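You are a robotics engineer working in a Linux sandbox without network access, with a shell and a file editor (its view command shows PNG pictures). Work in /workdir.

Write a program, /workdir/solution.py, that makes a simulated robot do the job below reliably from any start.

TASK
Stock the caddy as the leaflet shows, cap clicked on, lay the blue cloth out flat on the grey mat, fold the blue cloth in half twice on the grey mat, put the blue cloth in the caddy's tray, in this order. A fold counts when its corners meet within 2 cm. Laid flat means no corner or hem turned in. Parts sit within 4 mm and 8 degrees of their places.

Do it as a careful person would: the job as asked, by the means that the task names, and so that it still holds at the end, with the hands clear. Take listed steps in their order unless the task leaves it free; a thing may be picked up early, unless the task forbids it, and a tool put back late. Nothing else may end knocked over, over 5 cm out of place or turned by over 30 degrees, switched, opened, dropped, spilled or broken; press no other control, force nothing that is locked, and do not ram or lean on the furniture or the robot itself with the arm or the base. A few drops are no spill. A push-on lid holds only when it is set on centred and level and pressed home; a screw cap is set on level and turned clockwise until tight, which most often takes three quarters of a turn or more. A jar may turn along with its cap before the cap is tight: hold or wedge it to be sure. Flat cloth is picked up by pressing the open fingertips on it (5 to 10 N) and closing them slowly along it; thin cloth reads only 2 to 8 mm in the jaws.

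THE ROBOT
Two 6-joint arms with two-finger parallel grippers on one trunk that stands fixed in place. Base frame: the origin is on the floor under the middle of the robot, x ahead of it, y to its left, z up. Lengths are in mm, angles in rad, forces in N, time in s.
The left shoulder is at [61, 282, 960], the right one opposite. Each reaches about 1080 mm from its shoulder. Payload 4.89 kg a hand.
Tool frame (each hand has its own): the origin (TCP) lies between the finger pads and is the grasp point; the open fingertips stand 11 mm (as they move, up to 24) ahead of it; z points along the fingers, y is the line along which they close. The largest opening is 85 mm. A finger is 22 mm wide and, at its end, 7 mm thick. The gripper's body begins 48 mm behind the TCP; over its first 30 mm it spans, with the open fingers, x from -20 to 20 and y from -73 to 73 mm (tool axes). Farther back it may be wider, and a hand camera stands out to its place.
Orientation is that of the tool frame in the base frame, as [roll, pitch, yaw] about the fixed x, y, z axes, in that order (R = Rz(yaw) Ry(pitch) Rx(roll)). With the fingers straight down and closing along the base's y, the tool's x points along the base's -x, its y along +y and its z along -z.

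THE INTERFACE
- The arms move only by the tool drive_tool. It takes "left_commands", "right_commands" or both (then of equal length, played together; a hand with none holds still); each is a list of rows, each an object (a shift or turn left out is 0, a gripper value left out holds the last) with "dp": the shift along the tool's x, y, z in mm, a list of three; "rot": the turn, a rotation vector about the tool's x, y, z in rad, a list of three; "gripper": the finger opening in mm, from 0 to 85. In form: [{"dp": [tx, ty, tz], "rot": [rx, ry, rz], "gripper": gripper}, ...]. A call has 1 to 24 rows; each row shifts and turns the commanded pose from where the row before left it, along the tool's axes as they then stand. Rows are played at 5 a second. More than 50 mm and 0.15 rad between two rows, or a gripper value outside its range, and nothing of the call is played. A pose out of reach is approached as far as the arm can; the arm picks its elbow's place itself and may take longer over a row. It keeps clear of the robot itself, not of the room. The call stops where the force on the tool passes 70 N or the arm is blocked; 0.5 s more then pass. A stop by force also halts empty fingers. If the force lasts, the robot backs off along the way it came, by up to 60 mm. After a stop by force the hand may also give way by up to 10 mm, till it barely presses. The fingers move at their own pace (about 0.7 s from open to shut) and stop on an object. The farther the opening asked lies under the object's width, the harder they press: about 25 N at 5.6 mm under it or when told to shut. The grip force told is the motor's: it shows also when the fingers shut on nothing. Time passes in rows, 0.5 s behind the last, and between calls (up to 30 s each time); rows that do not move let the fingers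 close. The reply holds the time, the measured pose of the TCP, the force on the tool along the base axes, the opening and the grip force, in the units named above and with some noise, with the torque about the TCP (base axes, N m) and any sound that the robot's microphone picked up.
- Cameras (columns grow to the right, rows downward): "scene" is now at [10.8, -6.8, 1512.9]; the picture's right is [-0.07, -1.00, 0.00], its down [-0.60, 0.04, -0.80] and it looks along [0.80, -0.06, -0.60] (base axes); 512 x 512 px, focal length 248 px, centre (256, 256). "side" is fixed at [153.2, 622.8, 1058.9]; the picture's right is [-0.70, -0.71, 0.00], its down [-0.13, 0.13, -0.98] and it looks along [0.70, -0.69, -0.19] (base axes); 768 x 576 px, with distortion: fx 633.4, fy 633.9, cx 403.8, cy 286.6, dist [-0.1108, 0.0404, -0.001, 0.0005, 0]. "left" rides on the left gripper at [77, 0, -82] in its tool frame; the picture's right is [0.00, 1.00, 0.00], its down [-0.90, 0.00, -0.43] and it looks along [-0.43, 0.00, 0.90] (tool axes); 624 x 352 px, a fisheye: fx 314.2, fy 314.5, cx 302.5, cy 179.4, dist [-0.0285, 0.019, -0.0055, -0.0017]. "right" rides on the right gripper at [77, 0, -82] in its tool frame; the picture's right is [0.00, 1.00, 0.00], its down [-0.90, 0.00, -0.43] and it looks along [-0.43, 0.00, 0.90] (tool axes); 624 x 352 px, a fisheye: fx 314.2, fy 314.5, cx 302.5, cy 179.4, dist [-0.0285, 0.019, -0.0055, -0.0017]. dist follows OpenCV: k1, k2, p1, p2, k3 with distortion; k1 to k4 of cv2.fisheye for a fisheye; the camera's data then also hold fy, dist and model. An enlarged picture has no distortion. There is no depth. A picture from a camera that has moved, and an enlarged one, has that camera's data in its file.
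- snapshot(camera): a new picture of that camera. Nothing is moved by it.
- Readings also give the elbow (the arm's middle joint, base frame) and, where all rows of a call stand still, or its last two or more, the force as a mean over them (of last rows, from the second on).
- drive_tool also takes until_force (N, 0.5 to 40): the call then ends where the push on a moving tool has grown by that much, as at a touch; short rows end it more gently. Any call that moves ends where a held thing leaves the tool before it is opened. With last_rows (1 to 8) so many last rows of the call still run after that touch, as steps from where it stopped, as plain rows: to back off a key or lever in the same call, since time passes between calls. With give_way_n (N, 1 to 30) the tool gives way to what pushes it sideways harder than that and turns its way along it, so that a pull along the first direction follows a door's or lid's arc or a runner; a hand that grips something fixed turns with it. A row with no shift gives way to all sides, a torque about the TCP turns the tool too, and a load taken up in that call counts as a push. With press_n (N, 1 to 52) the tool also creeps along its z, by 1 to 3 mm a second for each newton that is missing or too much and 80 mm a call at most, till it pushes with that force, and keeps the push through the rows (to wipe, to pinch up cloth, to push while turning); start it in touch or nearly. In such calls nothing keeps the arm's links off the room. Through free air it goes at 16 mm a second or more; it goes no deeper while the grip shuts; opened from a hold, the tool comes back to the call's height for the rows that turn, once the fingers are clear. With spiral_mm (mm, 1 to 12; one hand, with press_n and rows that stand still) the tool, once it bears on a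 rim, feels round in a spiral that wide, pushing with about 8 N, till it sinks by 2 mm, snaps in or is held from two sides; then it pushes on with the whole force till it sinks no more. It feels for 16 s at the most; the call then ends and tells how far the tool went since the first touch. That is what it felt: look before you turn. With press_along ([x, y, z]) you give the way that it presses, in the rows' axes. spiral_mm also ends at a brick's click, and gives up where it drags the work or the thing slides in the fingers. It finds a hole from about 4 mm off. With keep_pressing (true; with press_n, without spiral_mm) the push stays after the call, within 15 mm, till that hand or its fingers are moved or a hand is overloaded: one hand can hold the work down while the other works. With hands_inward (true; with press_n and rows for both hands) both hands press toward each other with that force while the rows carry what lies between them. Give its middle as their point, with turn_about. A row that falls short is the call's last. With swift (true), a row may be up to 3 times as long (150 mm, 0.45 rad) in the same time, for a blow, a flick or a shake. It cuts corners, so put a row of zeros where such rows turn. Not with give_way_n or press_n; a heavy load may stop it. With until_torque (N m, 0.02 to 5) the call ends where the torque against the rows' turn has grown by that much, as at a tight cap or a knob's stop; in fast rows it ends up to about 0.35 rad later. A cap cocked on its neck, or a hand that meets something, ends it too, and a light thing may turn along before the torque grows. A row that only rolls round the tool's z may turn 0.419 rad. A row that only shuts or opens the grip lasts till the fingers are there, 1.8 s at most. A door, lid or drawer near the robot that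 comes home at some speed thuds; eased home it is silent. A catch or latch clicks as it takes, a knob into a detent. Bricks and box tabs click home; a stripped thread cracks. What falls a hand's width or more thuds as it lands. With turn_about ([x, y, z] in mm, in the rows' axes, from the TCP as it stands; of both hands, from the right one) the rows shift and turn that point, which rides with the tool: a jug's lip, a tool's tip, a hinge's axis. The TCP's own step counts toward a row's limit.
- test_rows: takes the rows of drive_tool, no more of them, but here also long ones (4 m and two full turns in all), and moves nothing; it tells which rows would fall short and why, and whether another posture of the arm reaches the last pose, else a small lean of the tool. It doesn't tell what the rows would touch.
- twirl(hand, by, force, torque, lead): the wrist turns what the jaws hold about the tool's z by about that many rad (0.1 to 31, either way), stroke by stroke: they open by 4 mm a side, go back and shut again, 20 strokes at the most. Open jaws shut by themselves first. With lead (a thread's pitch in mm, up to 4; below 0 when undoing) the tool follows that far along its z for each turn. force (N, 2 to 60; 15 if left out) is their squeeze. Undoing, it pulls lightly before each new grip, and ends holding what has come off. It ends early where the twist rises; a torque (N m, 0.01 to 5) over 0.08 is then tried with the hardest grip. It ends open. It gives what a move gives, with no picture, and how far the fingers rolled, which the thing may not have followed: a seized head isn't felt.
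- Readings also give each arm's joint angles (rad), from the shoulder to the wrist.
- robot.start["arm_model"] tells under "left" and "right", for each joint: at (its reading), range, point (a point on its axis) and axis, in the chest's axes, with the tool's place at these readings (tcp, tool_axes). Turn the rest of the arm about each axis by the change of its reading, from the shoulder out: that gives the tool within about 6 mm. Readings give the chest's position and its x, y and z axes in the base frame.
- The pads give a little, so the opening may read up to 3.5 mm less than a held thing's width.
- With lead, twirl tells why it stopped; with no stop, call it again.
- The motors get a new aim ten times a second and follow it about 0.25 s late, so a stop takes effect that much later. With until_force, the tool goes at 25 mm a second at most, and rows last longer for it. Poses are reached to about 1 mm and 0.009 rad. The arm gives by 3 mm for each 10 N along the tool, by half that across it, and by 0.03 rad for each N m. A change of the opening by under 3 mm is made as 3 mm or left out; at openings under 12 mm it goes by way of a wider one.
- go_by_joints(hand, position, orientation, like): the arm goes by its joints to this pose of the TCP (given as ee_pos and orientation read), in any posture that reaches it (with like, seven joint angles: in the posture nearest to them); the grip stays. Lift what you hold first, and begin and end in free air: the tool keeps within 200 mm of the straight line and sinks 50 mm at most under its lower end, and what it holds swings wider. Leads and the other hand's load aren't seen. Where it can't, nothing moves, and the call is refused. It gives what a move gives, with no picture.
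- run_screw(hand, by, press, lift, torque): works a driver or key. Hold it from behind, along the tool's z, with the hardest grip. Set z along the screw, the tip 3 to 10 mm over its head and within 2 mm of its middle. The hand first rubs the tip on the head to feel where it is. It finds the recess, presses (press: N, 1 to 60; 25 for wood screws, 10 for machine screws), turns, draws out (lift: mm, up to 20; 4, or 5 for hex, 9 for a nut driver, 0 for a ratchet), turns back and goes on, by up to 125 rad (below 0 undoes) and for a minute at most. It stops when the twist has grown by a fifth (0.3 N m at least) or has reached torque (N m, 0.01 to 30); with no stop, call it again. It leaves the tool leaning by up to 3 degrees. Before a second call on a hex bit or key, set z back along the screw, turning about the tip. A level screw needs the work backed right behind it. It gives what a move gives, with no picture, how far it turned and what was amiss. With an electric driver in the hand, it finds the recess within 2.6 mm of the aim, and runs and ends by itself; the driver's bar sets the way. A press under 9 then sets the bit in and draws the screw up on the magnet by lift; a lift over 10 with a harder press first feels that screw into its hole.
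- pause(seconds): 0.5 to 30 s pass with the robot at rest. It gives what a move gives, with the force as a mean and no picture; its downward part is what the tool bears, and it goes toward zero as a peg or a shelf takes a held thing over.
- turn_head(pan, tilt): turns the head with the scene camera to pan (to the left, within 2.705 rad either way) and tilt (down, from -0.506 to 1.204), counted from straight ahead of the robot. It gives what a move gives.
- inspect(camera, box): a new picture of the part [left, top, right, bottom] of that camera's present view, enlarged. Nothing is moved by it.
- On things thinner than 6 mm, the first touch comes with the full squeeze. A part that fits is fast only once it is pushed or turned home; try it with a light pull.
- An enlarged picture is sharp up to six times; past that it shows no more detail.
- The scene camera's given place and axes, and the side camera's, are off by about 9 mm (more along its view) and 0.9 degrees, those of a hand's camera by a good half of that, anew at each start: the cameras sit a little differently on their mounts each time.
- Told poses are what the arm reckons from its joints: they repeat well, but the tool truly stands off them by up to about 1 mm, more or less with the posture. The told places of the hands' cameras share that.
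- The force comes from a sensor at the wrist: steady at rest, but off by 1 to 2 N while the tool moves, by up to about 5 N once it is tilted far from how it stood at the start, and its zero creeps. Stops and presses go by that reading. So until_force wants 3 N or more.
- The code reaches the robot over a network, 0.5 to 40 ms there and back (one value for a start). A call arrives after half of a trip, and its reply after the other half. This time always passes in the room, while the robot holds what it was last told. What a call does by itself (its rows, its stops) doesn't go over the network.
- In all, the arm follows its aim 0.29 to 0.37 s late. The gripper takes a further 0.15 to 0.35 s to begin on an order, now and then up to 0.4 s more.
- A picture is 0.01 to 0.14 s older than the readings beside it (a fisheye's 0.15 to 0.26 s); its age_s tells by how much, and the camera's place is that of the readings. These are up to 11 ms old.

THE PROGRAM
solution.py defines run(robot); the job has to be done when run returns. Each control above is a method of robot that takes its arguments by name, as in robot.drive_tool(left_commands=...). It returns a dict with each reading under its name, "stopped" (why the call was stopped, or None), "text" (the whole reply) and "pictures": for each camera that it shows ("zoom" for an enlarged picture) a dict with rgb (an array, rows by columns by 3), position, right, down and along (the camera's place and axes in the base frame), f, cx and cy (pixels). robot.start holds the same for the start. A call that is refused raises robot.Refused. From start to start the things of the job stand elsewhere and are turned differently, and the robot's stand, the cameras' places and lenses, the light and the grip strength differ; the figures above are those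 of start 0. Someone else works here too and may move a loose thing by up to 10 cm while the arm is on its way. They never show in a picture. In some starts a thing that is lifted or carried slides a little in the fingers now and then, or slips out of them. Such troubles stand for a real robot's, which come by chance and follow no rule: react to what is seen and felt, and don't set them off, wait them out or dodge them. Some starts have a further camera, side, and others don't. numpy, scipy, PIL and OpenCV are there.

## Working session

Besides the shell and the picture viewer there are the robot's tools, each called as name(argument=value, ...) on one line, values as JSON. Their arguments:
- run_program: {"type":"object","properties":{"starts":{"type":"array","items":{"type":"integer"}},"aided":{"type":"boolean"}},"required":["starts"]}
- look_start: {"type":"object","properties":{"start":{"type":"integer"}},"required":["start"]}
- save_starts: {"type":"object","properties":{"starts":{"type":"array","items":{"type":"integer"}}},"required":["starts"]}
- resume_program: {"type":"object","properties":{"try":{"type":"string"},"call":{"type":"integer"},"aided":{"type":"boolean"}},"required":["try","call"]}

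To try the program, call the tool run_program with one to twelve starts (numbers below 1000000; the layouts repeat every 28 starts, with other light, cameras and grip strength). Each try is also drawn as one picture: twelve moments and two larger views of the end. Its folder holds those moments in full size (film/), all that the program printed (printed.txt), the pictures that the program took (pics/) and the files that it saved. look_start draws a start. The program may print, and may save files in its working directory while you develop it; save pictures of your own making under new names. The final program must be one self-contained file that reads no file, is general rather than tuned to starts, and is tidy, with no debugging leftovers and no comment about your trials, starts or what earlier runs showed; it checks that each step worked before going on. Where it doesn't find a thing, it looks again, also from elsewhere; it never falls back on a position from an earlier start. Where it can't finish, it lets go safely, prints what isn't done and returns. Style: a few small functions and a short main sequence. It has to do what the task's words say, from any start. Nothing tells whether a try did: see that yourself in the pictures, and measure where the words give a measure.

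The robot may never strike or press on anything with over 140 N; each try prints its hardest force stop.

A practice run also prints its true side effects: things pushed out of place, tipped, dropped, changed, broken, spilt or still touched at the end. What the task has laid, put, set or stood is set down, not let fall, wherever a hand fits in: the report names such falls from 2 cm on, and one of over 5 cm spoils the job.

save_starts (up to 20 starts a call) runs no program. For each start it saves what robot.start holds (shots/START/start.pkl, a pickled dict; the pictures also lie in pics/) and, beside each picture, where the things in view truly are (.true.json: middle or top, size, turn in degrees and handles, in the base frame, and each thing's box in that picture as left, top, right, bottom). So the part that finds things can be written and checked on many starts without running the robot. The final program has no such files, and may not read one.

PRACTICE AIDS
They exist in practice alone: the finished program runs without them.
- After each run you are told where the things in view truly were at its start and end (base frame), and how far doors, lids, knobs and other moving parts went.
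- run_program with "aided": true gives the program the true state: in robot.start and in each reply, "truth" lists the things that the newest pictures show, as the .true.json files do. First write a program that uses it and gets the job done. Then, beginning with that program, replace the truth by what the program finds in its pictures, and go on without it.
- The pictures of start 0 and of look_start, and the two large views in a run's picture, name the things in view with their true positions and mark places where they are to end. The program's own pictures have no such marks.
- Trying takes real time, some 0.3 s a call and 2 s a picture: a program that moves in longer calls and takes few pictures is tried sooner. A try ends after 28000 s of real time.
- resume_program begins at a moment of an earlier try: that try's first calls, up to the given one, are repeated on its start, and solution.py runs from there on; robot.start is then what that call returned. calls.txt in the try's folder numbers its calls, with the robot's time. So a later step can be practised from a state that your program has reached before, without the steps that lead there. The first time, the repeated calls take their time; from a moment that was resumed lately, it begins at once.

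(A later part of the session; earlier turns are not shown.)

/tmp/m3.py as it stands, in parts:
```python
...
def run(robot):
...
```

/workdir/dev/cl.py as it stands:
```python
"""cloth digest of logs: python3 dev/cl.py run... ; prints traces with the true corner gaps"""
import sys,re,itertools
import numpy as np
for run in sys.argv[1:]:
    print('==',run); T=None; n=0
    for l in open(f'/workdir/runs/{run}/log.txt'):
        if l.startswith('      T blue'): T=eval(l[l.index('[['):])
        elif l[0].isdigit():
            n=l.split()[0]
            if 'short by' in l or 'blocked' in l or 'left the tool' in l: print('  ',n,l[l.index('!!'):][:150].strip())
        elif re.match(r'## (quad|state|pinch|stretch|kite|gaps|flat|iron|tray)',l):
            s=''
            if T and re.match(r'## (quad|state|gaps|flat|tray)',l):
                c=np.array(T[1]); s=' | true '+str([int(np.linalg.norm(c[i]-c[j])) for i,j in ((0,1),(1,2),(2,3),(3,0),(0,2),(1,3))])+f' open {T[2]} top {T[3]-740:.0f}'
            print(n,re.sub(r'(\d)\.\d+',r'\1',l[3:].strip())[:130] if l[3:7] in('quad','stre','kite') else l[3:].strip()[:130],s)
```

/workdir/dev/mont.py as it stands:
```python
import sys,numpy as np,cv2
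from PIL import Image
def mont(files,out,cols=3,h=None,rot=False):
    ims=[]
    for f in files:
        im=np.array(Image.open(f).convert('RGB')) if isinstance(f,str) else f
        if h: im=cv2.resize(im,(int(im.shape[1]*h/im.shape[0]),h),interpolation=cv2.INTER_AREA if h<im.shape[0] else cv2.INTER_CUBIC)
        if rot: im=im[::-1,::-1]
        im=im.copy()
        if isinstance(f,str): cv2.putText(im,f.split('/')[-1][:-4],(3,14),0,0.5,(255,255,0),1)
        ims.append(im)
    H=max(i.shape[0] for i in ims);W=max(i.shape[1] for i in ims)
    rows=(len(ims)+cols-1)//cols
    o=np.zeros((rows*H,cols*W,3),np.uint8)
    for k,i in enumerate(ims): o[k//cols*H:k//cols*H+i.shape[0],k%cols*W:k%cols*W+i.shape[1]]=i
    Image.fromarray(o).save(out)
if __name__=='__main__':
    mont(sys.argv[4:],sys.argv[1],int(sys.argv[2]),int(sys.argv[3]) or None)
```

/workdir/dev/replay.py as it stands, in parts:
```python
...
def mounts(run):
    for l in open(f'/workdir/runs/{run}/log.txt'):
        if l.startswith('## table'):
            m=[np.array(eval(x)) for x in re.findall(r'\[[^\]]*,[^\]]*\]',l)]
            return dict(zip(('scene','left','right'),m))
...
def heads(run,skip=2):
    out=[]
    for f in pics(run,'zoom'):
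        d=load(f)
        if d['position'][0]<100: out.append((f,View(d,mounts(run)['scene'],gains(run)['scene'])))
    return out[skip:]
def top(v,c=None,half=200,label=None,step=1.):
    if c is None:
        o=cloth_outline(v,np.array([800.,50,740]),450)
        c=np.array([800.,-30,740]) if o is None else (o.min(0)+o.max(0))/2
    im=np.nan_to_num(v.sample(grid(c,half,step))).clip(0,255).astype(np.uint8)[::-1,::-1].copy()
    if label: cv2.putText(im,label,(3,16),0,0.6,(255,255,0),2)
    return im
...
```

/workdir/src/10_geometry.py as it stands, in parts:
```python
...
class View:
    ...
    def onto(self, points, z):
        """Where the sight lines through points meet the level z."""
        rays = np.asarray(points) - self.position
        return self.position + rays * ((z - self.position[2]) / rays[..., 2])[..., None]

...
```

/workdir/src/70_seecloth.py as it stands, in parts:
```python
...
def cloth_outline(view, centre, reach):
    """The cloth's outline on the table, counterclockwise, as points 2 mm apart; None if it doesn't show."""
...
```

```bash
cd /workdir; ls runs | grep 028; python3 dev/cl.py 028_start0 028_start3 028_start12 028_start7
```

```text
028_start0
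028_start1
028_start12
028_start16
028_start2
028_start22
028_start3
028_start4
028_start5
028_start6
028_start7
028_start9
== 028_start0
43 flat variant {'P': 70, 'more': 10, 'deep': 25, 'cone': 60, 'open': 66, 'press': 3} 
257 flat begins 481.400 
260 state 0.230 [151.8  122.83 106.2  251.52] [22.86 30.12  8.62 15.36] 
267 pinch {'left': (3.5, 3.7)} 
271 kite [756 152.   739] 289 
280 pinch {'right': (2.7, 24.5)} 
289 state 0.485 [194.86 174.84 218.71 383.33] [48.16 16.1  32.89 33.11]  | true [121, 258, 248, 294, 332, 173] open 0.49 top 30
299 pinch {'left': (2.3, 24.6), 'right': (2.3, 24.2)} 
301 stretch 263 267 
309 state 0.989 [295.92 294.91 290.59 294.37] [5.89 5.1  2.81 4.69]  | true [287, 290, 287, 296, 413, 406] open 0.98 top 8
318 pinch {'left': (2.3, 24.5), 'right': (1.6, 25.1)} 
326 gaps 1.002 [141.05 301.62 151.03 296.24] [4.69 4.95 2.2  6.18]  | true [8, 294, 6, 297, 301, 289] open 0.5 top 17
337 pinch {'left': (3.9, 25.1)} 
345 pinch {'right': (5.1, 3.9)} 
353 gaps 1.025 [166.07 129.16 145.42 169.41] [26.57 16.03  6.13  3.8 ]  | true [44, 23, 10, 33, 43, 23] open 0.26 top 48
354 state 0.256 [165.38 128.89 146.01 168.13] [25.47 15.96  6.23  4.08]  | true [44, 23, 10, 33, 43, 23] open 0.26 top 48
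363 pinch {'left': (4.7, 3.3)} 
367 kite [624 316 739] 163 
375 state 0.234 [123.62 134.87 156.72 158.7 ] [7.42 4.82 8.04 8.13]  | true [14, 21, 95, 95, 16, 81] open 0.24 top 30
383 pinch {'left': (2.3, 24.9)} 
387 kite [663  93 739] 353 
396 pinch {'right': (2.3, 24.3)} 
405 state 0.514 [435.15 378.52  55.74 278.24] [21.28 39.66 59.26 46.25]  | true [271, 282, 235, 270, 411, 48] open 0.53 top 29
415 pinch {'left': (2.3, 25.1), 'right': (0.4, 24.8)} 
421 pinch {'right': (8.2, 9.4)} 
423 pinch {'right': (4.7, 2.4)} 
425 stretch 254 267 
433 state 0.894 [289.88 257.6  278.09 292.83] [ 4.92  7.18 23.57  6.05]  | true [288, 294, 248, 293, 405, 389] open 0.89 top 23
443 pinch {'left': (2.3, 24.9), 'right': (8.2, 10.1)} 
445 pinch {'right': (8.6, 11.1)} 
447 pinch {'right': (9.0, 9.4)} 
449 stretch 265 267 
457 state 0.951 [293.31 275.92 295.94 286.97] [2.34 2.23 5.36 5.5 ]  | true [286, 293, 275, 293, 408, 402] open 0.94 top 12
467 pinch {'left': (2.3, 25.0), 'right': (2.7, 5.8)} 
475 gaps 1.038 [151.95 307.16 145.47 302.1 ] [4.49 6.47 9.21 4.35]  | true [7, 295, 32, 295, 288, 302] open 0.53 top 17
486 pinch {'left': (6.2, 7.0)} 
488 pinch {'left': (6.2, 4.6)} 
490 pinch {'left': (6.2, 4.7)} 
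497 pinch {'right': (2.3, 25.2)} 
505 gaps 1.034 [180.77 169.75 120.05 141.81] [ 7.69 31.29 10.69  6.55]  | true [13, 92, 87, 7, 83, 13] open 0.27 top 37
== 028_start3
43 flat variant {'P': 70, 'more': 10, 'deep': 25, 'cone': 40, 'open': 60, 'press': 6} 
261 flat begins 485.100 
264 state 0.231 [150.25 123.13 107.67 252.45] [22.98 30.92  7.7  16.94] 
273 pinch {'left': (8.7, 15.5)} 
275 pinch {'left': (2.8, 14.5)} 
279 kite [717 129 740.  ] 310 
288 pinch {'right': (2.8, 31.4)} 
297 state 0.424 [ 95.26 302.85 242.43 295.24] [43.11 43.04 13.27 29.96]  | true [128, 247, 246, 225, 323, 98] open 0.44 top 24
306 pinch {'left': (6.0, 4.2)} 
308 pinch {'left': (3.2, 31.2)} 
312 kite [708 121 740.  ] 317 
321 pinch {'right': (4.8, 3.3)} 
330 state 0.426 [217.57 150.38 226.76  66.48] [16.25 37.75  3.37 29.48]  | true [121, 270, 256, 218, 354, 98] open 0.44 top 26
339 pinch {'left': (6.0, 4.9)} 
341 pinch {'left': (3.2, 31.7)} 
345 kite [707 109  740.  ] 331 
354 pinch {'right': (2.8, 31.8)} 
363 state 0.430 [210.07  92.71 226.19  45.29] [21.3  39.1   6.94 21.1 ]  | true [130, 252, 252, 216, 348, 91] open 0.44 top 30
372 pinch {'left': (2.8, 31.6)} 
376 kite [733 108 740.  ] 331 
385 pinch {'right': (2.8, 31.3)} 
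394 state 0.426 [441.52 282.35  50.41 222.45] [32.05 75.45 41.99 38.43]  | true [132, 256, 249, 189, 361, 62] open 0.42 top 34
402 pinch {'left': (2.8, 31.7)} 
406 kite [711 113 740.  ] 327 
414 pinch {'right': (2.8, 32.0)} 
423 state 0.434 [241.18 147.12 233.98  51.67] [15.65 27.1   4.84 15.74]  | true [137, 263, 257, 217, 365, 85] open 0.44 top 36
432 pinch {'left': (2.8, 31.8)} 
436 kite [668 123 740.  ] 323 
445 pinch {'right': (2.3, 32.2)} 
454 state 0.505 [221.46 138.29 232.16  60.63] [17.89 18.72  6.43 26.13]  | true [135, 259, 254, 294, 356, 161] open 0.51 top 32
464 pinch {'left': (2.3, 31.5), 'right': (2.3, 31.6)} 
466 stretch 264 267 
474 state 0.952 [285.03 298.93 279.57 291.56] [10.58  3.49  4.08  7.98]  | true [283, 279, 285, 296, 410, 398] open 0.94 top 12
474 iron right [ 637.13 -167.25] False 
483 iron left [642.61 124.26] False 
496 state 0.975 [288.34 296.39 286.73 295.08] [3.03 3.14 3.34 3.51]  | true [291, 288, 292, 293, 415, 407] open 0.98 top 11
506 pinch {'left': (2.3, 32.0), 'right': (2.3, 31.9)} 
508 stretch 263 267 
516 state 0.966 [287.32 298.52 281.81 294.23] [4.69 2.29 2.84 5.06]  | true [285, 286, 287, 297, 413, 403] open 0.96 top 10
526 pinch {'left': (0.0, 25.6), 'right': (1.6, 31.8)} 
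532 pinch {'left': (2.3, 31.6)} 
540 gaps 0.967 [130.09 304.97 153.12 291.8 ] [6.13 4.31 5.33 6.86]  | true [10, 293, 13, 297, 290, 299] open 0.49 top 23
551 pinch {'left': (3.7, 31.8)} 
559 pinch {'right': (5.3, 5.7)} 
567 gaps 1.053 [155.38 147.75 148.49 152.47] [ 3.41 10.46  5.31  7.26]  | true [28, 21, 14, 25, 15, 12] open 0.27 top 21
582 pinch 8.100 23.900 
588 tray [138.91 152.57 170.56 143.16] [5.47 6.98 6.28 8.23]  | true [28, 18, 23, 20, 16, 28] open 0.27 top 37
== 028_start12
43 flat variant {'P': 70, 'more': 10, 'deep': 25, 'cone': 60, 'open': 66, 'press': 3} 
262 flat begins 497.800 
265 state 0.228 [150.52 123.79 105.26 249.59] [24.48 31.64  8.35 16.12] 
274 pinch {'left': (3.2, 16.2)} 
278 kite [696.   127 740] 313 
287 pinch {'right': (2.3, 20.1)} 
296 state 0.495 [ 70.54 315.24 223.47 300.96] [19.59 10.9  15.8  33.34]  | true [116, 242, 252, 297, 325, 183] open 0.5 top 30
306 pinch {'left': (2.9, 5.9), 'right': (2.3, 19.1)} 
308 stretch 266 267 
316 state 0.974 [286.59 298.43 288.47 292.77] [6.96 2.36 3.4  2.68]  | true [282, 290, 288, 298, 415, 403] open 0.97 top 10
326 pinch {'left': (2.3, 20.4), 'right': (2.3, 19.6)} 
334 gaps 1.033 [156.38 302.48 144.17 300.42] [7.48 5.09 4.64 6.78]  | true [31, 294, 9, 297, 290, 302] open 0.53 top 16
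345 pinch {'left': (7.5, 1.9)} 
347 pinch {'left': (4.0, 15.5)} 
355 pinch {'right': (3.6, 19.9)} 
363 gaps 0.988 [171.77  97.23 165.46 169.32] [ 8.61 19.71 17.97  4.89]  | true [34, 18, 7, 37, 34, 25] open 0.25 top 50
364 state 0.247 [172.02  96.64 165.31 169.46] [ 9.38 19.74 17.2   4.88]  | true [34, 18, 7, 37, 34, 25] open 0.25 top 50
370 state 0.247 [178.28  97.32 155.75 169.78] [ 9.87 18.81 17.94  4.42]  | true [34, 18, 7, 37, 34, 25] open 0.25 top 50
379 pinch {'left': (2.3, 19.9)} 
383 kite [647 159 740] 290 
391 pinch {'right': (2.3, 19.7)} 
400 state 0.727 [306.21 304.12 297.84 166.51] [14.3  27.99 10.86 15.23]  | true [267, 271, 157, 254, 408, 158] open 0.73 top 25
404 state 0.727 [303.84 304.72 300.72 168.61] [14.28 28.24 10.63 18.42]  | true [267, 271, 157, 254, 408, 158] open 0.73 top 25
413 pinch {'left': (2.9, 7.4)} 
417 kite [686  66 740] 374 
426 pinch {'right': (2.3, 19.4)} 
435 state 0.556 [225.18 360.82 269.67 240.12] [ 7.01 72.14  6.45 19.04]  | true [201, 236, 257, 290, 403, 107] open 0.57 top 24
445 pinch {'left': (2.3, 20.5), 'right': (2.3, 20.0)} 
447 stretch 264 267 
455 state 0.961 [293.75 283.41 296.62 287.75] [ 4.85 11.78  5.    3.95]  | true [278, 282, 286, 295, 411, 395] open 0.97 top 13
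455 iron right [ 640.65 -171.21] False 
467 state 0.958 [289.5  282.24 298.39 287.99] [4.97 5.77 5.01 3.97]  | true [282, 285, 286, 295, 411, 400] open 0.96 top 11
477 pinch {'left': (2.3, 17.8), 'right': (2.9, 5.4)} 
485 gaps 1.025 [156.06 302.56 143.5  294.04] [ 7.53  4.56  3.55 11.63]  | true [30, 294, 9, 297, 291, 301] open 0.52 top 21
496 pinch {'left': (7.2, 2.3)} 
498 pinch {'left': (4.0, 15.3)} 
506 pinch {'right': (4.4, 19.9)} 
514 gaps 1.091 [168.3  124.45 192.46 154.54] [13.14 13.07 25.26  4.03]  | true [34, 29, 10, 58, 62, 27] open 0.27 top 43
== 028_start7
42 flat variant {'P': 70, 'more': 10, 'deep': 25, 'cone': 60, 'open': 66, 'press': 3} 
272 flat begins 499.800 
275 state 0.228 [150.75 122.41 105.27 250.25] [23.15 31.26  8.27 16.28] 
283 pinch {'left': (5.4, 3.6)} 
287 kite [759 117 739] 323 
296 pinch {'right': (0.0, 1.3)} 
302 pinch {'right': (3.7, 22.3)} 
311 state 0.459 [ 65.52 312.23 227.48 332.54] [44.49 28.95  4.78 20.23]  | true [145, 242, 216, 289, 334, 143] open 0.48 top 32
321 pinch {'left': (2.4, 21.9), 'right': (2.4, 22.0)} 
323 stretch 264 267 
331 state 0.912 [258.36 285.33 290.01 298.14] [8.27 9.64 6.48 7.39]  | true [230, 286, 288, 293, 383, 391] open 0.88 top 21
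341 pinch {'left': (2.4, 22.4), 'right': (2.4, 20.2)} 
343 stretch 263 267 
351 state 0.926 [296.13 265.48 287.22 289.74] [4.8  7.49 7.98 6.35]  | true [240, 286, 288, 290, 384, 395] open 0.91 top 14
361 pinch {'left': (2.4, 22.0), 'right': (2.7, 9.4)} 
363 stretch 261 267 
371 state 0.925 [296.63 265.91 287.42 288.22] [4.62 6.18 6.75 5.32]  | true [235, 288, 287, 286, 377, 397] open 0.9 top 14
381 pinch {'left': (2.4, 22.0), 'right': (2.7, 22.2)} 
383 stretch 258 267 
391 state 0.919 [296.78 260.36 286.69 288.56] [4.77 6.25 8.24 5.28]  | true [232, 289, 289, 291, 382, 396] open 0.88 top 15
401 pinch {'left': (2.4, 21.5), 'right': (2.7, 21.7)} 
403 stretch 260 267 
411 state 0.913 [296.88 257.55 289.68 287.12] [4.22 5.83 5.49 6.03]  | true [229, 289, 288, 290, 376, 398] open 0.88 top 16
421 pinch {'left': (2.4, 21.7), 'right': (6.5, 2.6)} 
423 pinch {'right': (2.7, 19.5)} 
425 stretch 259 267 
433 state 0.921 [296.33 260.92 288.7  288.22] [4.07 6.28 6.76 5.52]  | true [229, 289, 290, 291, 379, 397] open 0.89 top 15
443 pinch {'left': (2.4, 21.8), 'right': (2.7, 21.8)} 
445 stretch 259 267 
453 state 0.914 [295.8  256.99 292.21 287.36] [4.35 6.25 4.55 8.07]  | true [227, 289, 289, 288, 376, 395] open 0.88 top 16
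463 pinch {'left': (2.4, 22.4), 'right': (2.7, 10.4)} 
465 stretch 258 267 
473 state 0.888 [295.79 234.18 296.94 292.  ] [4.04 4.97 6.58 7.75]  | true [189, 288, 290, 293, 348, 397] open 0.85 top 23
483 pinch {'left': (2.4, 21.4), 'right': (3.7, 22.1)} 
485 stretch 266 267 
493 state 0.848 [293.39 217.98 302.91 290.17] [ 3.98 18.77 12.44 14.14]  | true [135, 269, 285, 285, 310, 368] open 0.81 top 27
502 pinch {'left': (1.4, 20.6)} 
```

```bash
cd /workdir; python3 dev/cl.py 028_start1 028_start2 028_start4 | grep -v -e pinch -e stretch | cut -c1-170
```

```text
== 028_start1
44 flat variant {'P': 70, 'more': 10, 'deep': 25, 'cone': 60, 'open': 46, 'press': 3} 
   144 !! stopped in row 14 (left hand): the held thing left the tool; the commanded pose is now the measured one |  {'stopped in row 14 (left hand)': 'the h
286 flat begins 532.600 
289 state 0.228 [149.96 123.72 105.5  249.77] [22.5  31.54  9.   17.35] 
302 kite [747 144 740] 295 
320 state 0.390 [214.31 132.85 241.82  79.82] [17.56 52.52  5.14 26.19]  | true [84, 269, 250, 160, 327, 77] open 0.4 top 27
333 kite [782  118 740] 325 
351 state 0.415 [448.17 255.29  32.72 267.78] [31.2  62.31 29.01 42.12]  | true [113, 259, 247, 182, 372, 124] open 0.41 top 27
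367 kite [700 106 740] 333 
385 state 0.486 [124.84 262.59 245.3  260.53] [14.3  12.65 16.44 20.73]  | true [146, 273, 257, 243, 344, 97] open 0.5 top 28
   396 !! stopped in row 21 (right hand): the held thing left the tool; the commanded pose is now the measured one |  {'stopped in row 21 (right hand)': 'the
404 state 0.203 [140.4  187.15  81.23 164.3 ] [16.73 27.23 12.7  11.89]  | true [136, 59, 58, 84, 120, 102] open 0.19 top 58
421 kite [691 151 740] 291 
438 state 0.414 [104.3  210.29 199.71 352.95] [21.63 18.77 15.78 32.6 ]  | true [55, 239, 115, 280, 287, 225] open 0.42 top 31
451 kite [686  110 740] 332 
468 state 0.450 [430.85 287.51  68.94 213.09] [20.3  72.9  23.74 23.05]  | true [147, 289, 218, 195, 332, 79] open 0.48 top 23
488 state 0.907 [290.27 261.61 291.18 282.89] [5.48 6.21 4.91 5.08]  | true [276, 291, 247, 292, 388, 394] open 0.88 top 19
508 state 0.903 [291.68 250.67 290.95 291.47] [4.31 6.02 6.65 8.  ]  | true [280, 292, 240, 292, 386, 395] open 0.89 top 18
528 state 0.910 [289.75 258.26 293.82 286.52] [5.01 5.93 3.67 7.28]  | true [278, 293, 245, 290, 388, 394] open 0.89 top 15
548 state 0.908 [289.16 265.08 292.75 279.95] [6.35 6.13 9.04 4.89]  | true [271, 291, 227, 290, 370, 394] open 0.88 top 18
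570 state 0.897 [288.26 259.26 295.13 277.81] [6.76 6.49 8.5  5.96]  | true [273, 288, 220, 290, 366, 391] open 0.86 top 15
590 state 0.912 [286.97 267.55 295.89 277.71] [6.08 5.03 3.81 4.35]  | true [274, 289, 235, 288, 376, 392] open 0.88 top 14
610 state 0.923 [287.41 271.39 297.14 278.88] [6.03 5.42 3.6  3.42]  | true [275, 289, 238, 289, 377, 394] open 0.89 top 14
== 028_start2
44 flat variant {'P': 70, 'more': 10, 'deep': 25, 'cone': 40, 'open': 60, 'press': 6} 
261 flat begins 480.500 
264 state 0.230 [151.95 124.03 105.69 251.4 ] [25.01 30.96  9.2  15.53] 
277 kite [642  162 740] 292 
295 state 0.493 [414.15 254.35 119.33 200.14] [34.23 70.22 46.94 16.73]  | true [191, 266, 229, 289, 309, 114] open 0.5 top 27
307 kite [741 109 740] 331 
325 state 0.548 [1016.02  196.5   311.69  696.12] [727.23 176.05 238.57 126.78]  | true [281, 274, 213, 231, 332, 76] open 0.54 top 24
350 state 0.904 [282.09 288.12 261.52 293.38] [4.2  8.21 7.32 6.38]  | true [257, 266, 289, 279, 407, 362] open 0.87 top 22
370 state 0.867 [282.82 300.69 233.24 288.98] [ 4.92  8.25 12.2   6.97]  | true [262, 217, 287, 280, 406, 326] open 0.83 top 22
390 state 0.819 [261.79 301.74 226.34 285.51] [ 4.21  7.18 10.09  6.32]  | true [265, 212, 283, 221, 374, 323] open 0.79 top 17
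403 kite [758 148 740] 293 
422 state 0.381 [410.86 151.74 161.29 210.63] [36.93 54.61  8.76 23.06]  | true [207, 113, 225, 102, 315, 132] open 0.4 top 25
435 kite [671 197 740] 249 
443 state 0.335 [   17.15 43073.73 39336.13  3742.38] [  139.86   138.81 42771.37  3436.67]  | true [72, 189, 235, 58, 218, 49] open 0.35 top 33
456 kite [648 139 740] 310 
474 state 0.560 [331.7  301.76 314.76  93.55] [10.87 32.53  4.34 31.85]  | true [224, 275, 267, 220, 76, 375] open 0.56 top 28
495 state 0.942 [283.53 296.02 276.17 287.93] [ 3.7   2.78  2.94 15.14]  | true [281, 292, 281, 284, 404, 400] open 0.94 top 13
495 iron left [655.25 126.5 ] False 
507 state 0.966 [289.66 296.9  282.53 290.13] [ 3.14  3.85  3.59 14.11]  | true [288, 289, 288, 287, 412, 401] open 0.96 top 13
507 iron left [640.52 139.71] True 
519 state 0.960 [293.78 296.78 276.15 290.6 ] [ 2.82  5.14  2.91 11.34]  | true [280, 290, 291, 288, 413, 399] open 0.95 top 13
539 state 0.958 [281.43 296.03 287.12 291.31] [3.18 3.5  4.68 9.22]  | true [290, 287, 282, 288, 410, 401] open 0.95 top 12
539 iron left [651.53 130.79] False 
551 state 0.971 [288.36 295.21 286.79 291.71] [ 2.88  4.33  4.09 10.63]  | true [291, 286, 287, 290, 415, 400] open 0.97 top 12
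551 iron left [639.65 144.16] True 
== 028_start4
41 flat variant {'P': 70, 'more': 10, 'deep': 25, 'cone': 60, 'open': 46, 'press': 3} 
255 flat begins 482.700 
258 state 0.228 [150.48 122.85 106.64 251.19] [23.46 28.18  8.81 15.39] 
273 kite [702 167 740] 275 
293 state 0.498 [222.58 325.6  249.09 179.06] [ 8.64 37.6  12.91 46.16]  | true [77, 210, 236, 287, 287, 242] open 0.52 top 39
313 state 0.937 [293.26 271.31 290.24 291.06] [5.88 6.83 9.56 5.7 ]  | true [241, 289, 289, 291, 384, 399] open 0.88 top 22
333 state 0.931 [291.49 260.99 298.58 289.82] [4.35 5.08 5.23 6.35]  | true [246, 288, 287, 294, 390, 399] open 0.92 top 13
355 state 0.931 [292.41 266.51 294.18 287.81] [5.61 4.42 3.25 5.55]  | true [249, 289, 292, 288, 390, 400] open 0.89 top 14
375 state 0.903 [293.1  244.89 296.89 291.76] [6.33 4.52 4.15 7.16]  | true [214, 288, 289, 292, 365, 399] open 0.87 top 16
395 state 0.930 [291.98 266.17 298.46 284.04] [6.01 5.67 2.89 6.19]  | true [233, 290, 286, 291, 378, 399] open 0.89 top 14
415 state 0.939 [291.04 270.9  299.62 283.9 ] [6.25 5.22 2.63 5.79]  | true [237, 289, 286, 288, 377, 400] open 0.89 top 16
435 state 0.940 [291.81 269.47 298.86 286.36] [5.88 5.23 2.67 4.67]  | true [244, 288, 288, 289, 383, 400] open 0.89 top 16
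455 state 0.935 [291.3  269.22 299.61 282.98] [6.23 4.67 2.5  5.51]  | true [237, 288, 287, 289, 378, 400] open 0.89 top 15
475 state 0.940 [291.69 269.14 299.53 286.42] [6.12 4.91 2.85 5.21]  | true [235, 289, 287, 290, 376, 401] open 0.89 top 15
495 state 0.935 [291.49 266.71 299.55 285.33] [5.96 4.88 2.6  5.37]  | true [233, 289, 287, 289, 374, 401] open 0.89 top 15
515 state 0.942 [291.31 270.56 299.5  286.1 ] [6.2  4.77 2.51 4.67]  | true [241, 288, 287, 291, 379, 403] open 0.9 top 15
537 state 0.937 [292.11 269.56 298.42 283.74] [6.31 4.84 2.62 5.23]  | true [236, 288, 288, 289, 378, 400] open 0.9 top 15
```

```bash
cd /workdir; python3 dev/cl.py 028_start6 028_start9 028_start22 | grep -v -e pinch -e stretch | cut -c1-170
```

```text
== 028_start6
40 flat variant {'P': 70, 'more': 10, 'deep': 25, 'cone': 60, 'open': 46, 'press': 3} 
261 flat begins 492.500 
264 state 0.227 [150.28 123.18 105.52 250.14] [22.77 31.35  8.45 16.87] 
276 kite [749 135 740] 306 
294 state 0.424 [ 81.61 221.75 523.98 316.84] [ 19.81  22.27  91.11 114.5 ]  | true [118, 265, 186, 207, 361, 91] open 0.42 top 37
307 kite [810 119 740] 332 
325 state 0.396 [405.91 259.34 144.66 137.21] [36.3  19.69 38.07 16.86]  | true [237, 276, 183, 232, 364, 98] open 0.41 top 24
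338 kite [789  88 740] 356 
356 state 0.378 [411.9  274.63  60.15 181.56] [24.35 26.28 38.81 15.8 ]  | true [241, 259, 193, 211, 372, 91] open 0.39 top 27
369 kite [706  89 740] 353 
387 state 0.341 [430.39 266.   100.93 352.57] [35.07 33.89 28.1  72.49]  | true [233, 265, 202, 219, 383, 77] open 0.35 top 28
400 kite [724  76 740] 365 
417 state 0.354 [314.26   7.85 210.29 436.67] [44.98 22.33 40.11 22.38]  | true [244, 264, 209, 221, 399, 78] open 0.37 top 27
430 kite [717  73 740] 369 
447 state 0.349 [491.94 353.12  41.12 236.54] [16.62 85.15 20.99 49.45]  | true [234, 264, 209, 218, 404, 79] open 0.36 top 26
460 kite [733  69 740] 372 
478 state 0.318 [539.14 401.67  27.18 205.08] [ 14.68 127.11  13.67  54.7 ]  | true [220, 261, 216, 215, 408, 61] open 0.33 top 25
491 kite [763  75 740] 367 
508 state 0.365 [450.24 298.84  16.17 208.93] [20.88 51.31 40.44 28.32]  | true [245, 262, 216, 213, 402, 80] open 0.37 top 24
521 kite [746  72 740] 370 
539 state 0.351 [478.06 331.96  66.77 276.62] [18.64 75.4  34.58 38.07]  | true [239, 262, 215, 212, 404, 79] open 0.36 top 24
552 kite [761  74 740] 369 
570 state 0.350 [387.87  63.6  224.44 478.81] [81.78 36.93 38.35 20.67]  | true [245, 263, 220, 209, 405, 81] open 0.36 top 24
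583 kite [717  74 740] 366 
601 state 0.352 [351.6   36.38 235.49 478.11] [79.14 20.55 36.38 11.46]  | true [231, 266, 234, 198, 413, 74] open 0.37 top 23
617 kite [720  82 740] 360 
635 state 0.329 [368.13  22.53 160.83 495.  ] [112.36  35.66  11.09  26.14]  | true [221, 264, 242, 198, 402, 46] open 0.34 top 22
650 kite [742  81 740] 360 
668 state 0.347 [447.68 309.07  52.03 161.39] [15.85 61.37 37.43 17.37]  | true [225, 273, 232, 197, 403, 72] open 0.36 top 22
681 kite [768   83 740] 361 
== 028_start9
44 flat variant {'P': 70, 'more': 10, 'deep': 25, 'cone': 40, 'open': 60, 'press': 6} 
284 flat begins 520.400 
287 state 0.228 [150.05 123.45 105.54 249.72] [23.52 31.75  9.25 17.42] 
300 kite [742 152  740] 286 
320 state 0.372 [334.02 375.84 657.3   66.21] [ 92.67 131.33 287.73 118.68]  | true [37, 265, 238, 83, 298, 73] open 0.38 top 25
333 kite [763 154  740] 288 
341 state 0.321 [374.3  216.22 229.4   51.2 ] [32.28 92.82  9.32  2.06]  | true [31, 259, 203, 95, 289, 65] open 0.32 top 36
354 kite [820 165 740] 290 
362 state 0.434 [181.86 243.07 299.67 149.89] [16.78 37.38 39.14 30.39]  | true [73, 262, 223, 144, 330, 80] open 0.43 top 29
374 kite [767 112  740] 331 
392 state 0.461 [402.81 285.96  79.08 195.82] [22.94 41.41 42.15 15.41]  | true [198, 248, 269, 251, 362, 60] open 0.47 top 31
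404 kite [645 113 740] 337 
422 state 0.536 [216.57 358.19 263.13 229.33] [ 7.3  69.6   6.22 10.  ]  | true [212, 242, 267, 284, 387, 83] open 0.55 top 21
442 state 0.945 [290.35 280.21 295.08 282.95] [6.61 8.58 3.54 3.4 ]  | true [275, 278, 282, 294, 408, 390] open 0.94 top 16
442 iron right [ 641.4  -163.74] False 
454 state 0.987 [292.58 291.32 297.72 292.04] [5.2  3.24 4.24 4.23]  | true [292, 289, 292, 294, 413, 411] open 0.98 top 8
474 state 0.963 [285.08 296.5  284.99 292.16] [3.64 2.79 3.51 5.82]  | true [286, 288, 284, 297, 412, 404] open 0.97 top 13
492 gaps 1.039 [155.61 305.69 145.08 301.34] [10.61  9.3   3.53  7.15]  | true [33, 286, 11, 297, 287, 297] open 0.52 top 16
518 gaps 1.075 [174.19 125.91 151.65 168.86] [ 8.57 13.99 17.53  7.69]  | true [39, 18, 8, 45, 48, 18] open 0.26 top 37
519 state 0.269 [174.78 126.6  151.19 168.83] [ 8.88 13.2  18.42  8.21]  | true [39, 18, 8, 45, 48, 18] open 0.26 top 37
532 kite [667 173  740] 274 
550 state 0.332 [327.06 161.59 211.34  97.08] [20.34 43.92  7.66 26.88]  | true [197, 23, 218, 8, 220, 195] open 0.32 top 27
563 kite [854 212 740] 260 
571 state 0.320 [182.09 130.54 348.4  154.18] [21.19 13.65 31.95 50.26]  | true [154, 80, 218, 3, 219, 153] open 0.32 top 39
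584 kite [723 120 740] 320 
604 state 0.370 [ 80.31  47.98 116.17  10.66] [144.07 129.71 176.94  63.55]  | true [159, 193, 246, 161, 346, 83] open 0.39 top 27
617 kite [691  90 740] 352 
635 state 0.440 [474.4  292.55  47.63 239.74] [32.3  76.5  30.86 30.52]  | true [258, 199, 243, 207, 394, 55] open 0.44 top 27
648 kite [696  69 740] 373 
666 state 0.456 [169.72 158.32 250.44 444.53] [62.18 19.76 32.77 20.45]  | true [259, 199, 245, 213, 390, 54] open 0.45 top 28
679 kite [623   82 740] 373 
697 state 0.453 [479.95 131.7  492.5  241.12] [ 28.18  97.09 228.27  30.12]  | true [253, 197, 235, 216, 383, 44] open 0.45 top 44
710 kite [625  79 740] 377 
728 state 0.475 [459.68 308.65  34.81 244.12] [12.48 67.4  29.16 36.96]  | true [261, 239, 268, 230, 403, 37] open 0.47 top 27
741 kite [621  82  740] 374 
759 state 0.500 [268.76  81.2  253.4  455.6 ] [65.57 20.63 31.61 25.46]  | true [273, 218, 238, 233, 393, 41] open 0.51 top 31
779 state 0.789 [230.12 290.18 258.01 282.82] [ 8.38 14.46 15.33 14.35]  | true [283, 207, 278, 220, 386, 316] open 0.77 top 21
799 state 0.803 [229.8  290.83 262.21 283.17] [ 9.55 10.46  9.99 14.06]  | true [288, 222, 280, 216, 381, 334] open 0.79 top 19
818 kite [658 148 740] 301 
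836 state 0.537 [318.5  330.4  285.23  97.42] [16.4  51.18 12.97 35.8 ]  | true [227, 105, 251, 277, 152, 349] open 0.55 top 26
857 state 0.942 [289.89 297.81 281.61 278.98] [ 3.5   8.    5.52 10.11]  | true [265, 291, 289, 283, 402, 396] open 0.92 top 12
857 iron right [ 644.39 -170.1 ] False 
867 iron left [929.84 119.73] False 
880 state 0.946 [287.26 296.31 284.84 280.49] [3.35 7.09 5.84 7.43]  | true [273, 288, 289, 287, 408, 396] open 0.92 top 14
880 iron right [ 645.54 -168.93] True 
890 iron left [931.11 122.67] True 
== 028_start22
43 flat variant {'P': 70, 'more': 10, 'deep': 25, 'cone': 60, 'open': 66, 'press': 3} 
259 flat begins 486.000 
262 state 0.227 [150.22 123.27 105.11 249.46] [23.02 31.68  8.42 16.76] 
279 kite [688 125 740] 317 
297 state 0.496 [170.65 340.98 260.18 251.56] [ 9.21 52.27 27.79 42.15]  | true [206, 238, 224, 289, 278, 92] open 0.51 top 27
310 kite [706  97 740] 346 
328 state 0.559 [128.55 334.85 269.34 296.76] [11.42 43.45  9.54 19.75]  | true [285, 289, 205, 269, 386, 87] open 0.58 top 33
349 state 0.960 [290.05 292.6  282.82 291.21] [3.79 4.68 4.33 4.14]  | true [284, 292, 282, 291, 411, 400] open 0.95 top 11
367 gaps 1.040 [154.88 302.08 148.78 297.41] [ 3.36  7.82 10.33  6.69]  | true [8, 293, 32, 293, 290, 296] open 0.53 top 15
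393 gaps 1.054 [170.68 143.6  142.02 162.72] [ 4.94 21.09 11.85  6.89]  | true [22, 28, 59, 48, 43, 59] open 0.26 top 35
394 state 0.263 [170.91 144.49 141.56 162.72] [ 5.01 21.76 12.02  7.45]  | true [22, 28, 59, 48, 43, 59] open 0.26 top 35
411 kite [685 166 740] 277 
431 state 0.358 [324.91 186.82 229.38  74.06] [10.85 46.5  13.81 23.22]  | true [250, 23, 196, 64, 257, 187] open 0.36 top 38
446 kite [688 174 740] 269 
454 state 0.336 [176.77 150.3  317.69 185.6 ] [18.74 16.37  2.39 50.24]  | true [225, 38, 186, 16, 201, 210] open 0.36 top 35
467 kite [811 186 740] 268 
475 state 0.262 [302.43  89.58 187.91 175.16] [68.38 19.36 11.51 30.34]  | true [139, 56, 96, 15, 104, 133] open 0.25 top 35
490 kite [638 224 740] 233 
498 state 0.366 [165.04 248.9  103.28 233.31] [ 4.23 21.71 22.07 19.05]  | true [165, 111, 211, 23, 234, 147] open 0.34 top 30
511 kite [759 175  740] 268 
519 state 0.495 [273.25 138.68 262.62 187.85] [15.11 11.9   3.07 18.14]  | true [274, 60, 163, 129, 214, 212] open 0.48 top 35
523 state 0.495 [273.46 139.03 262.31 187.59] [16.66 12.26  3.13 17.97]  | true [274, 60, 163, 129, 214, 212] open 0.48 top 35
536 kite [692 109 740] 333 
554 state 0.471 [143.76 158.49 248.68 409.21] [18.36 14.02 37.18 33.19]  | true [260, 105, 236, 255, 363, 194] open 0.47 top 24
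575 state 0.742 [248.18 237.97 247.98 291.48] [11.93 21.23 29.36  7.32]  | true [270, 192, 251, 277, 390, 300] open 0.72 top 22
579 state 0.743 [248.94 238.54 244.99 291.09] [11.73 21.42 27.37  7.02]  | true [270, 192, 251, 277, 390, 300] open 0.72 top 22
592 kite [737 110 740] 329 
611 state 0.323 [403.31 257.15 237.06  60.01] [32.34 81.8  23.54 25.12]  | true [257, 119, 149, 242, 373, 83] open 0.31 top 36
624 kite [727  92 740] 348 
642 state 0.314 [429.15 181.49 221.37  91.28] [ 9.91 33.49 22.33 12.2 ]  | true [257, 139, 172, 245, 390, 48] open 0.31 top 27
655 kite [745  90 740] 350 
673 state 0.313 [476.15 166.4  275.21  89.81] [43.8  41.48 22.18 11.38]  | true [255, 149, 170, 247, 401, 37] open 0.29 top 27
686 kite [749  95 740] 345 
704 state 0.306 [162.72 175.03 171.98 455.66] [37.98 30.75 19.92 24.32]  | true [256, 150, 170, 259, 400, 43] open 0.3 top 28
717 kite [750   92 740] 348 
```

```bash
cd /workdir; cat dev/off.py; cat > /tmp/t.py <<'E'
exec(open('/workdir/dev/off.py').read()); exec(open('/workdir/dev/replay.py').read())
ims=[]
for r,idx in (('028_start7',(5,6,7,-2)),('028_start4',(5,6,8,-1)),('028_start1',(-7,-6,-4,-1))):
    H=heads(r,0)
    for i in idx:
        f,v=H[i]; ims.append(top(v,half=190,step=0.8,label=r[9:]+':'+f[-12:-9]))
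mont(ims,'/tmp/a.png',4,400)
E
python3 /tmp/t.py
```

```text
import sys,glob,json,os,pickle,time
sys.path.insert(0,'/workdir/dev')
from mont import mont
from PIL import Image
for f in sorted(glob.glob('/workdir/src/*.py')): exec(compile(open(f).read(),f,'exec'))
def load(f):
    d=json.load(open(f[:-4]+'.json')); d['rgb']=np.array(Image.open(f).convert('RGB')); return d
def pics(run,cam): return [f for f in sorted(glob.glob(f'/workdir/runs/{run}/pics/*_{cam}.png')) if '/000_' not in f]
def true(s):
    th={}
    for f in glob.glob(f'/workdir/shots/{s%28}/pics/*.true.json'):
        for t in json.load(open(f))['things']: th[t['name']]=t
    return th
def trace(*a): pass
np.set_printoptions(precision=2,suppress=True,linewidth=200)
Z=np.zeros(6)
```

View /tmp/a.png

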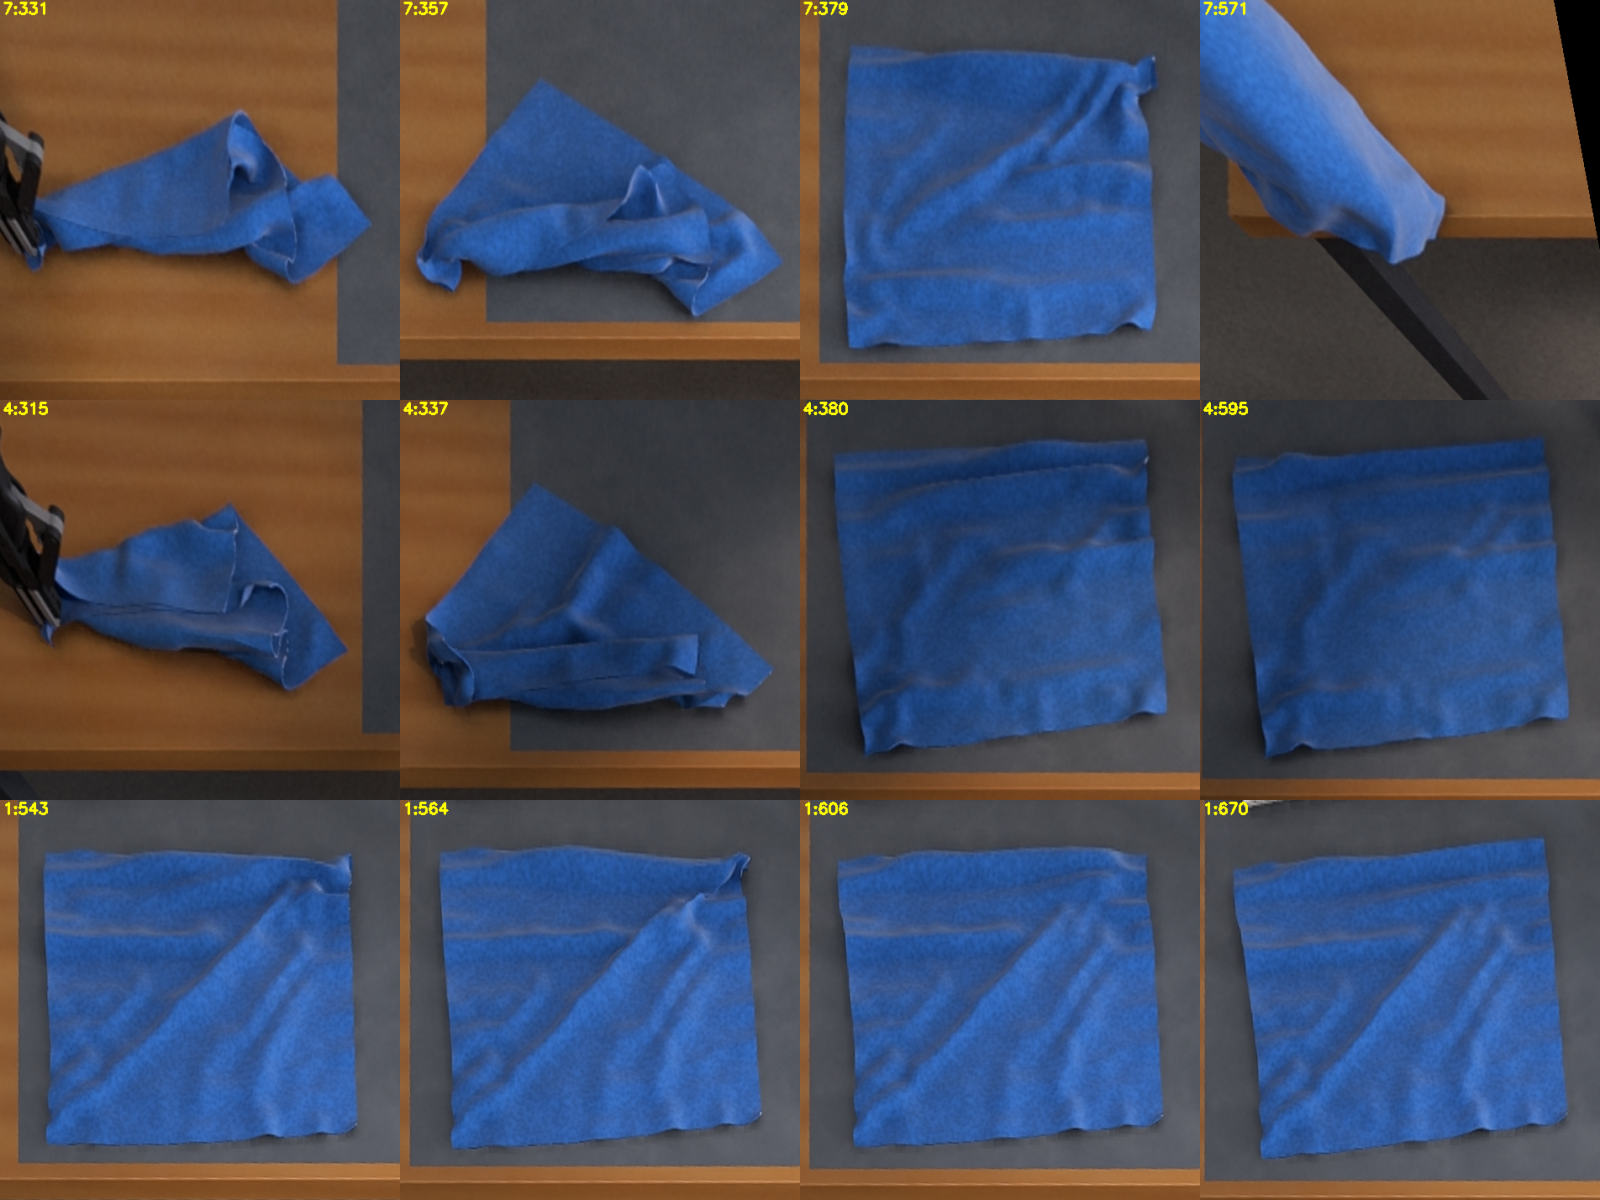

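```bash
cd /workdir; cat > /tmp/f.py <<'E'
exec(open('/workdir/dev/off.py').read()); exec(open('/workdir/dev/replay.py').read())
import sys
# head views at 'gaps' traces with true corners drawn
def events(run,pat=('gaps','tray')):
    T=None; k=-1; out=[]
    for l in open(f'/workdir/runs/{run}/log.txt'):
        if l.startswith('      T blue'): T=eval(l[l.index('[['):])
        elif l[0].isdigit() and 'inspe camera=scene' in l: k+=1
        elif l.startswith('## ') and l.split()[1] in pat: out.append((k,T,l))
    return out
def shown(run,pat=('gaps','tray'),half=None):
    H=heads(run,0); ims=[]
    for k,T,l in events(run,pat):
        f,v=H[k]
        o=cloth_outline(v,np.array([800.,-100,740]),420); c=(o.min(0)+o.max(0))/2; h=half or (o.max(0)-o.min(0)).max()/2+15
        st=h/200; im=top(v,c=c,half=h,step=st,label=run[4:]+':'+f[-12:-9])
        if T:
          for i,p in enumerate(np.array(T[1])):
            q=v.onto(p,740.); u=(int(200-(q[1]-c[1])/st),int(200-(q[0]-c[0])/st))
            cv2.circle(im,u,3,(255,0,0),-1); cv2.putText(im,f'{i}:{p[2]-740:.0f}',(u[0]+4,u[1]+4),0,0.45,(255,255,255),1)
        ims.append(im)
    return ims
if __name__=='__main__':
    ims=sum((shown(r) for r in sys.argv[1:]),[])
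    mont(ims,'/tmp/a.png',4,400)
E
cp /tmp/f.py dev/folds.py; python3 dev/folds.py 028_start0 028_start12 028_start9 028_start22 028_start3
```

```text
(no output)
```

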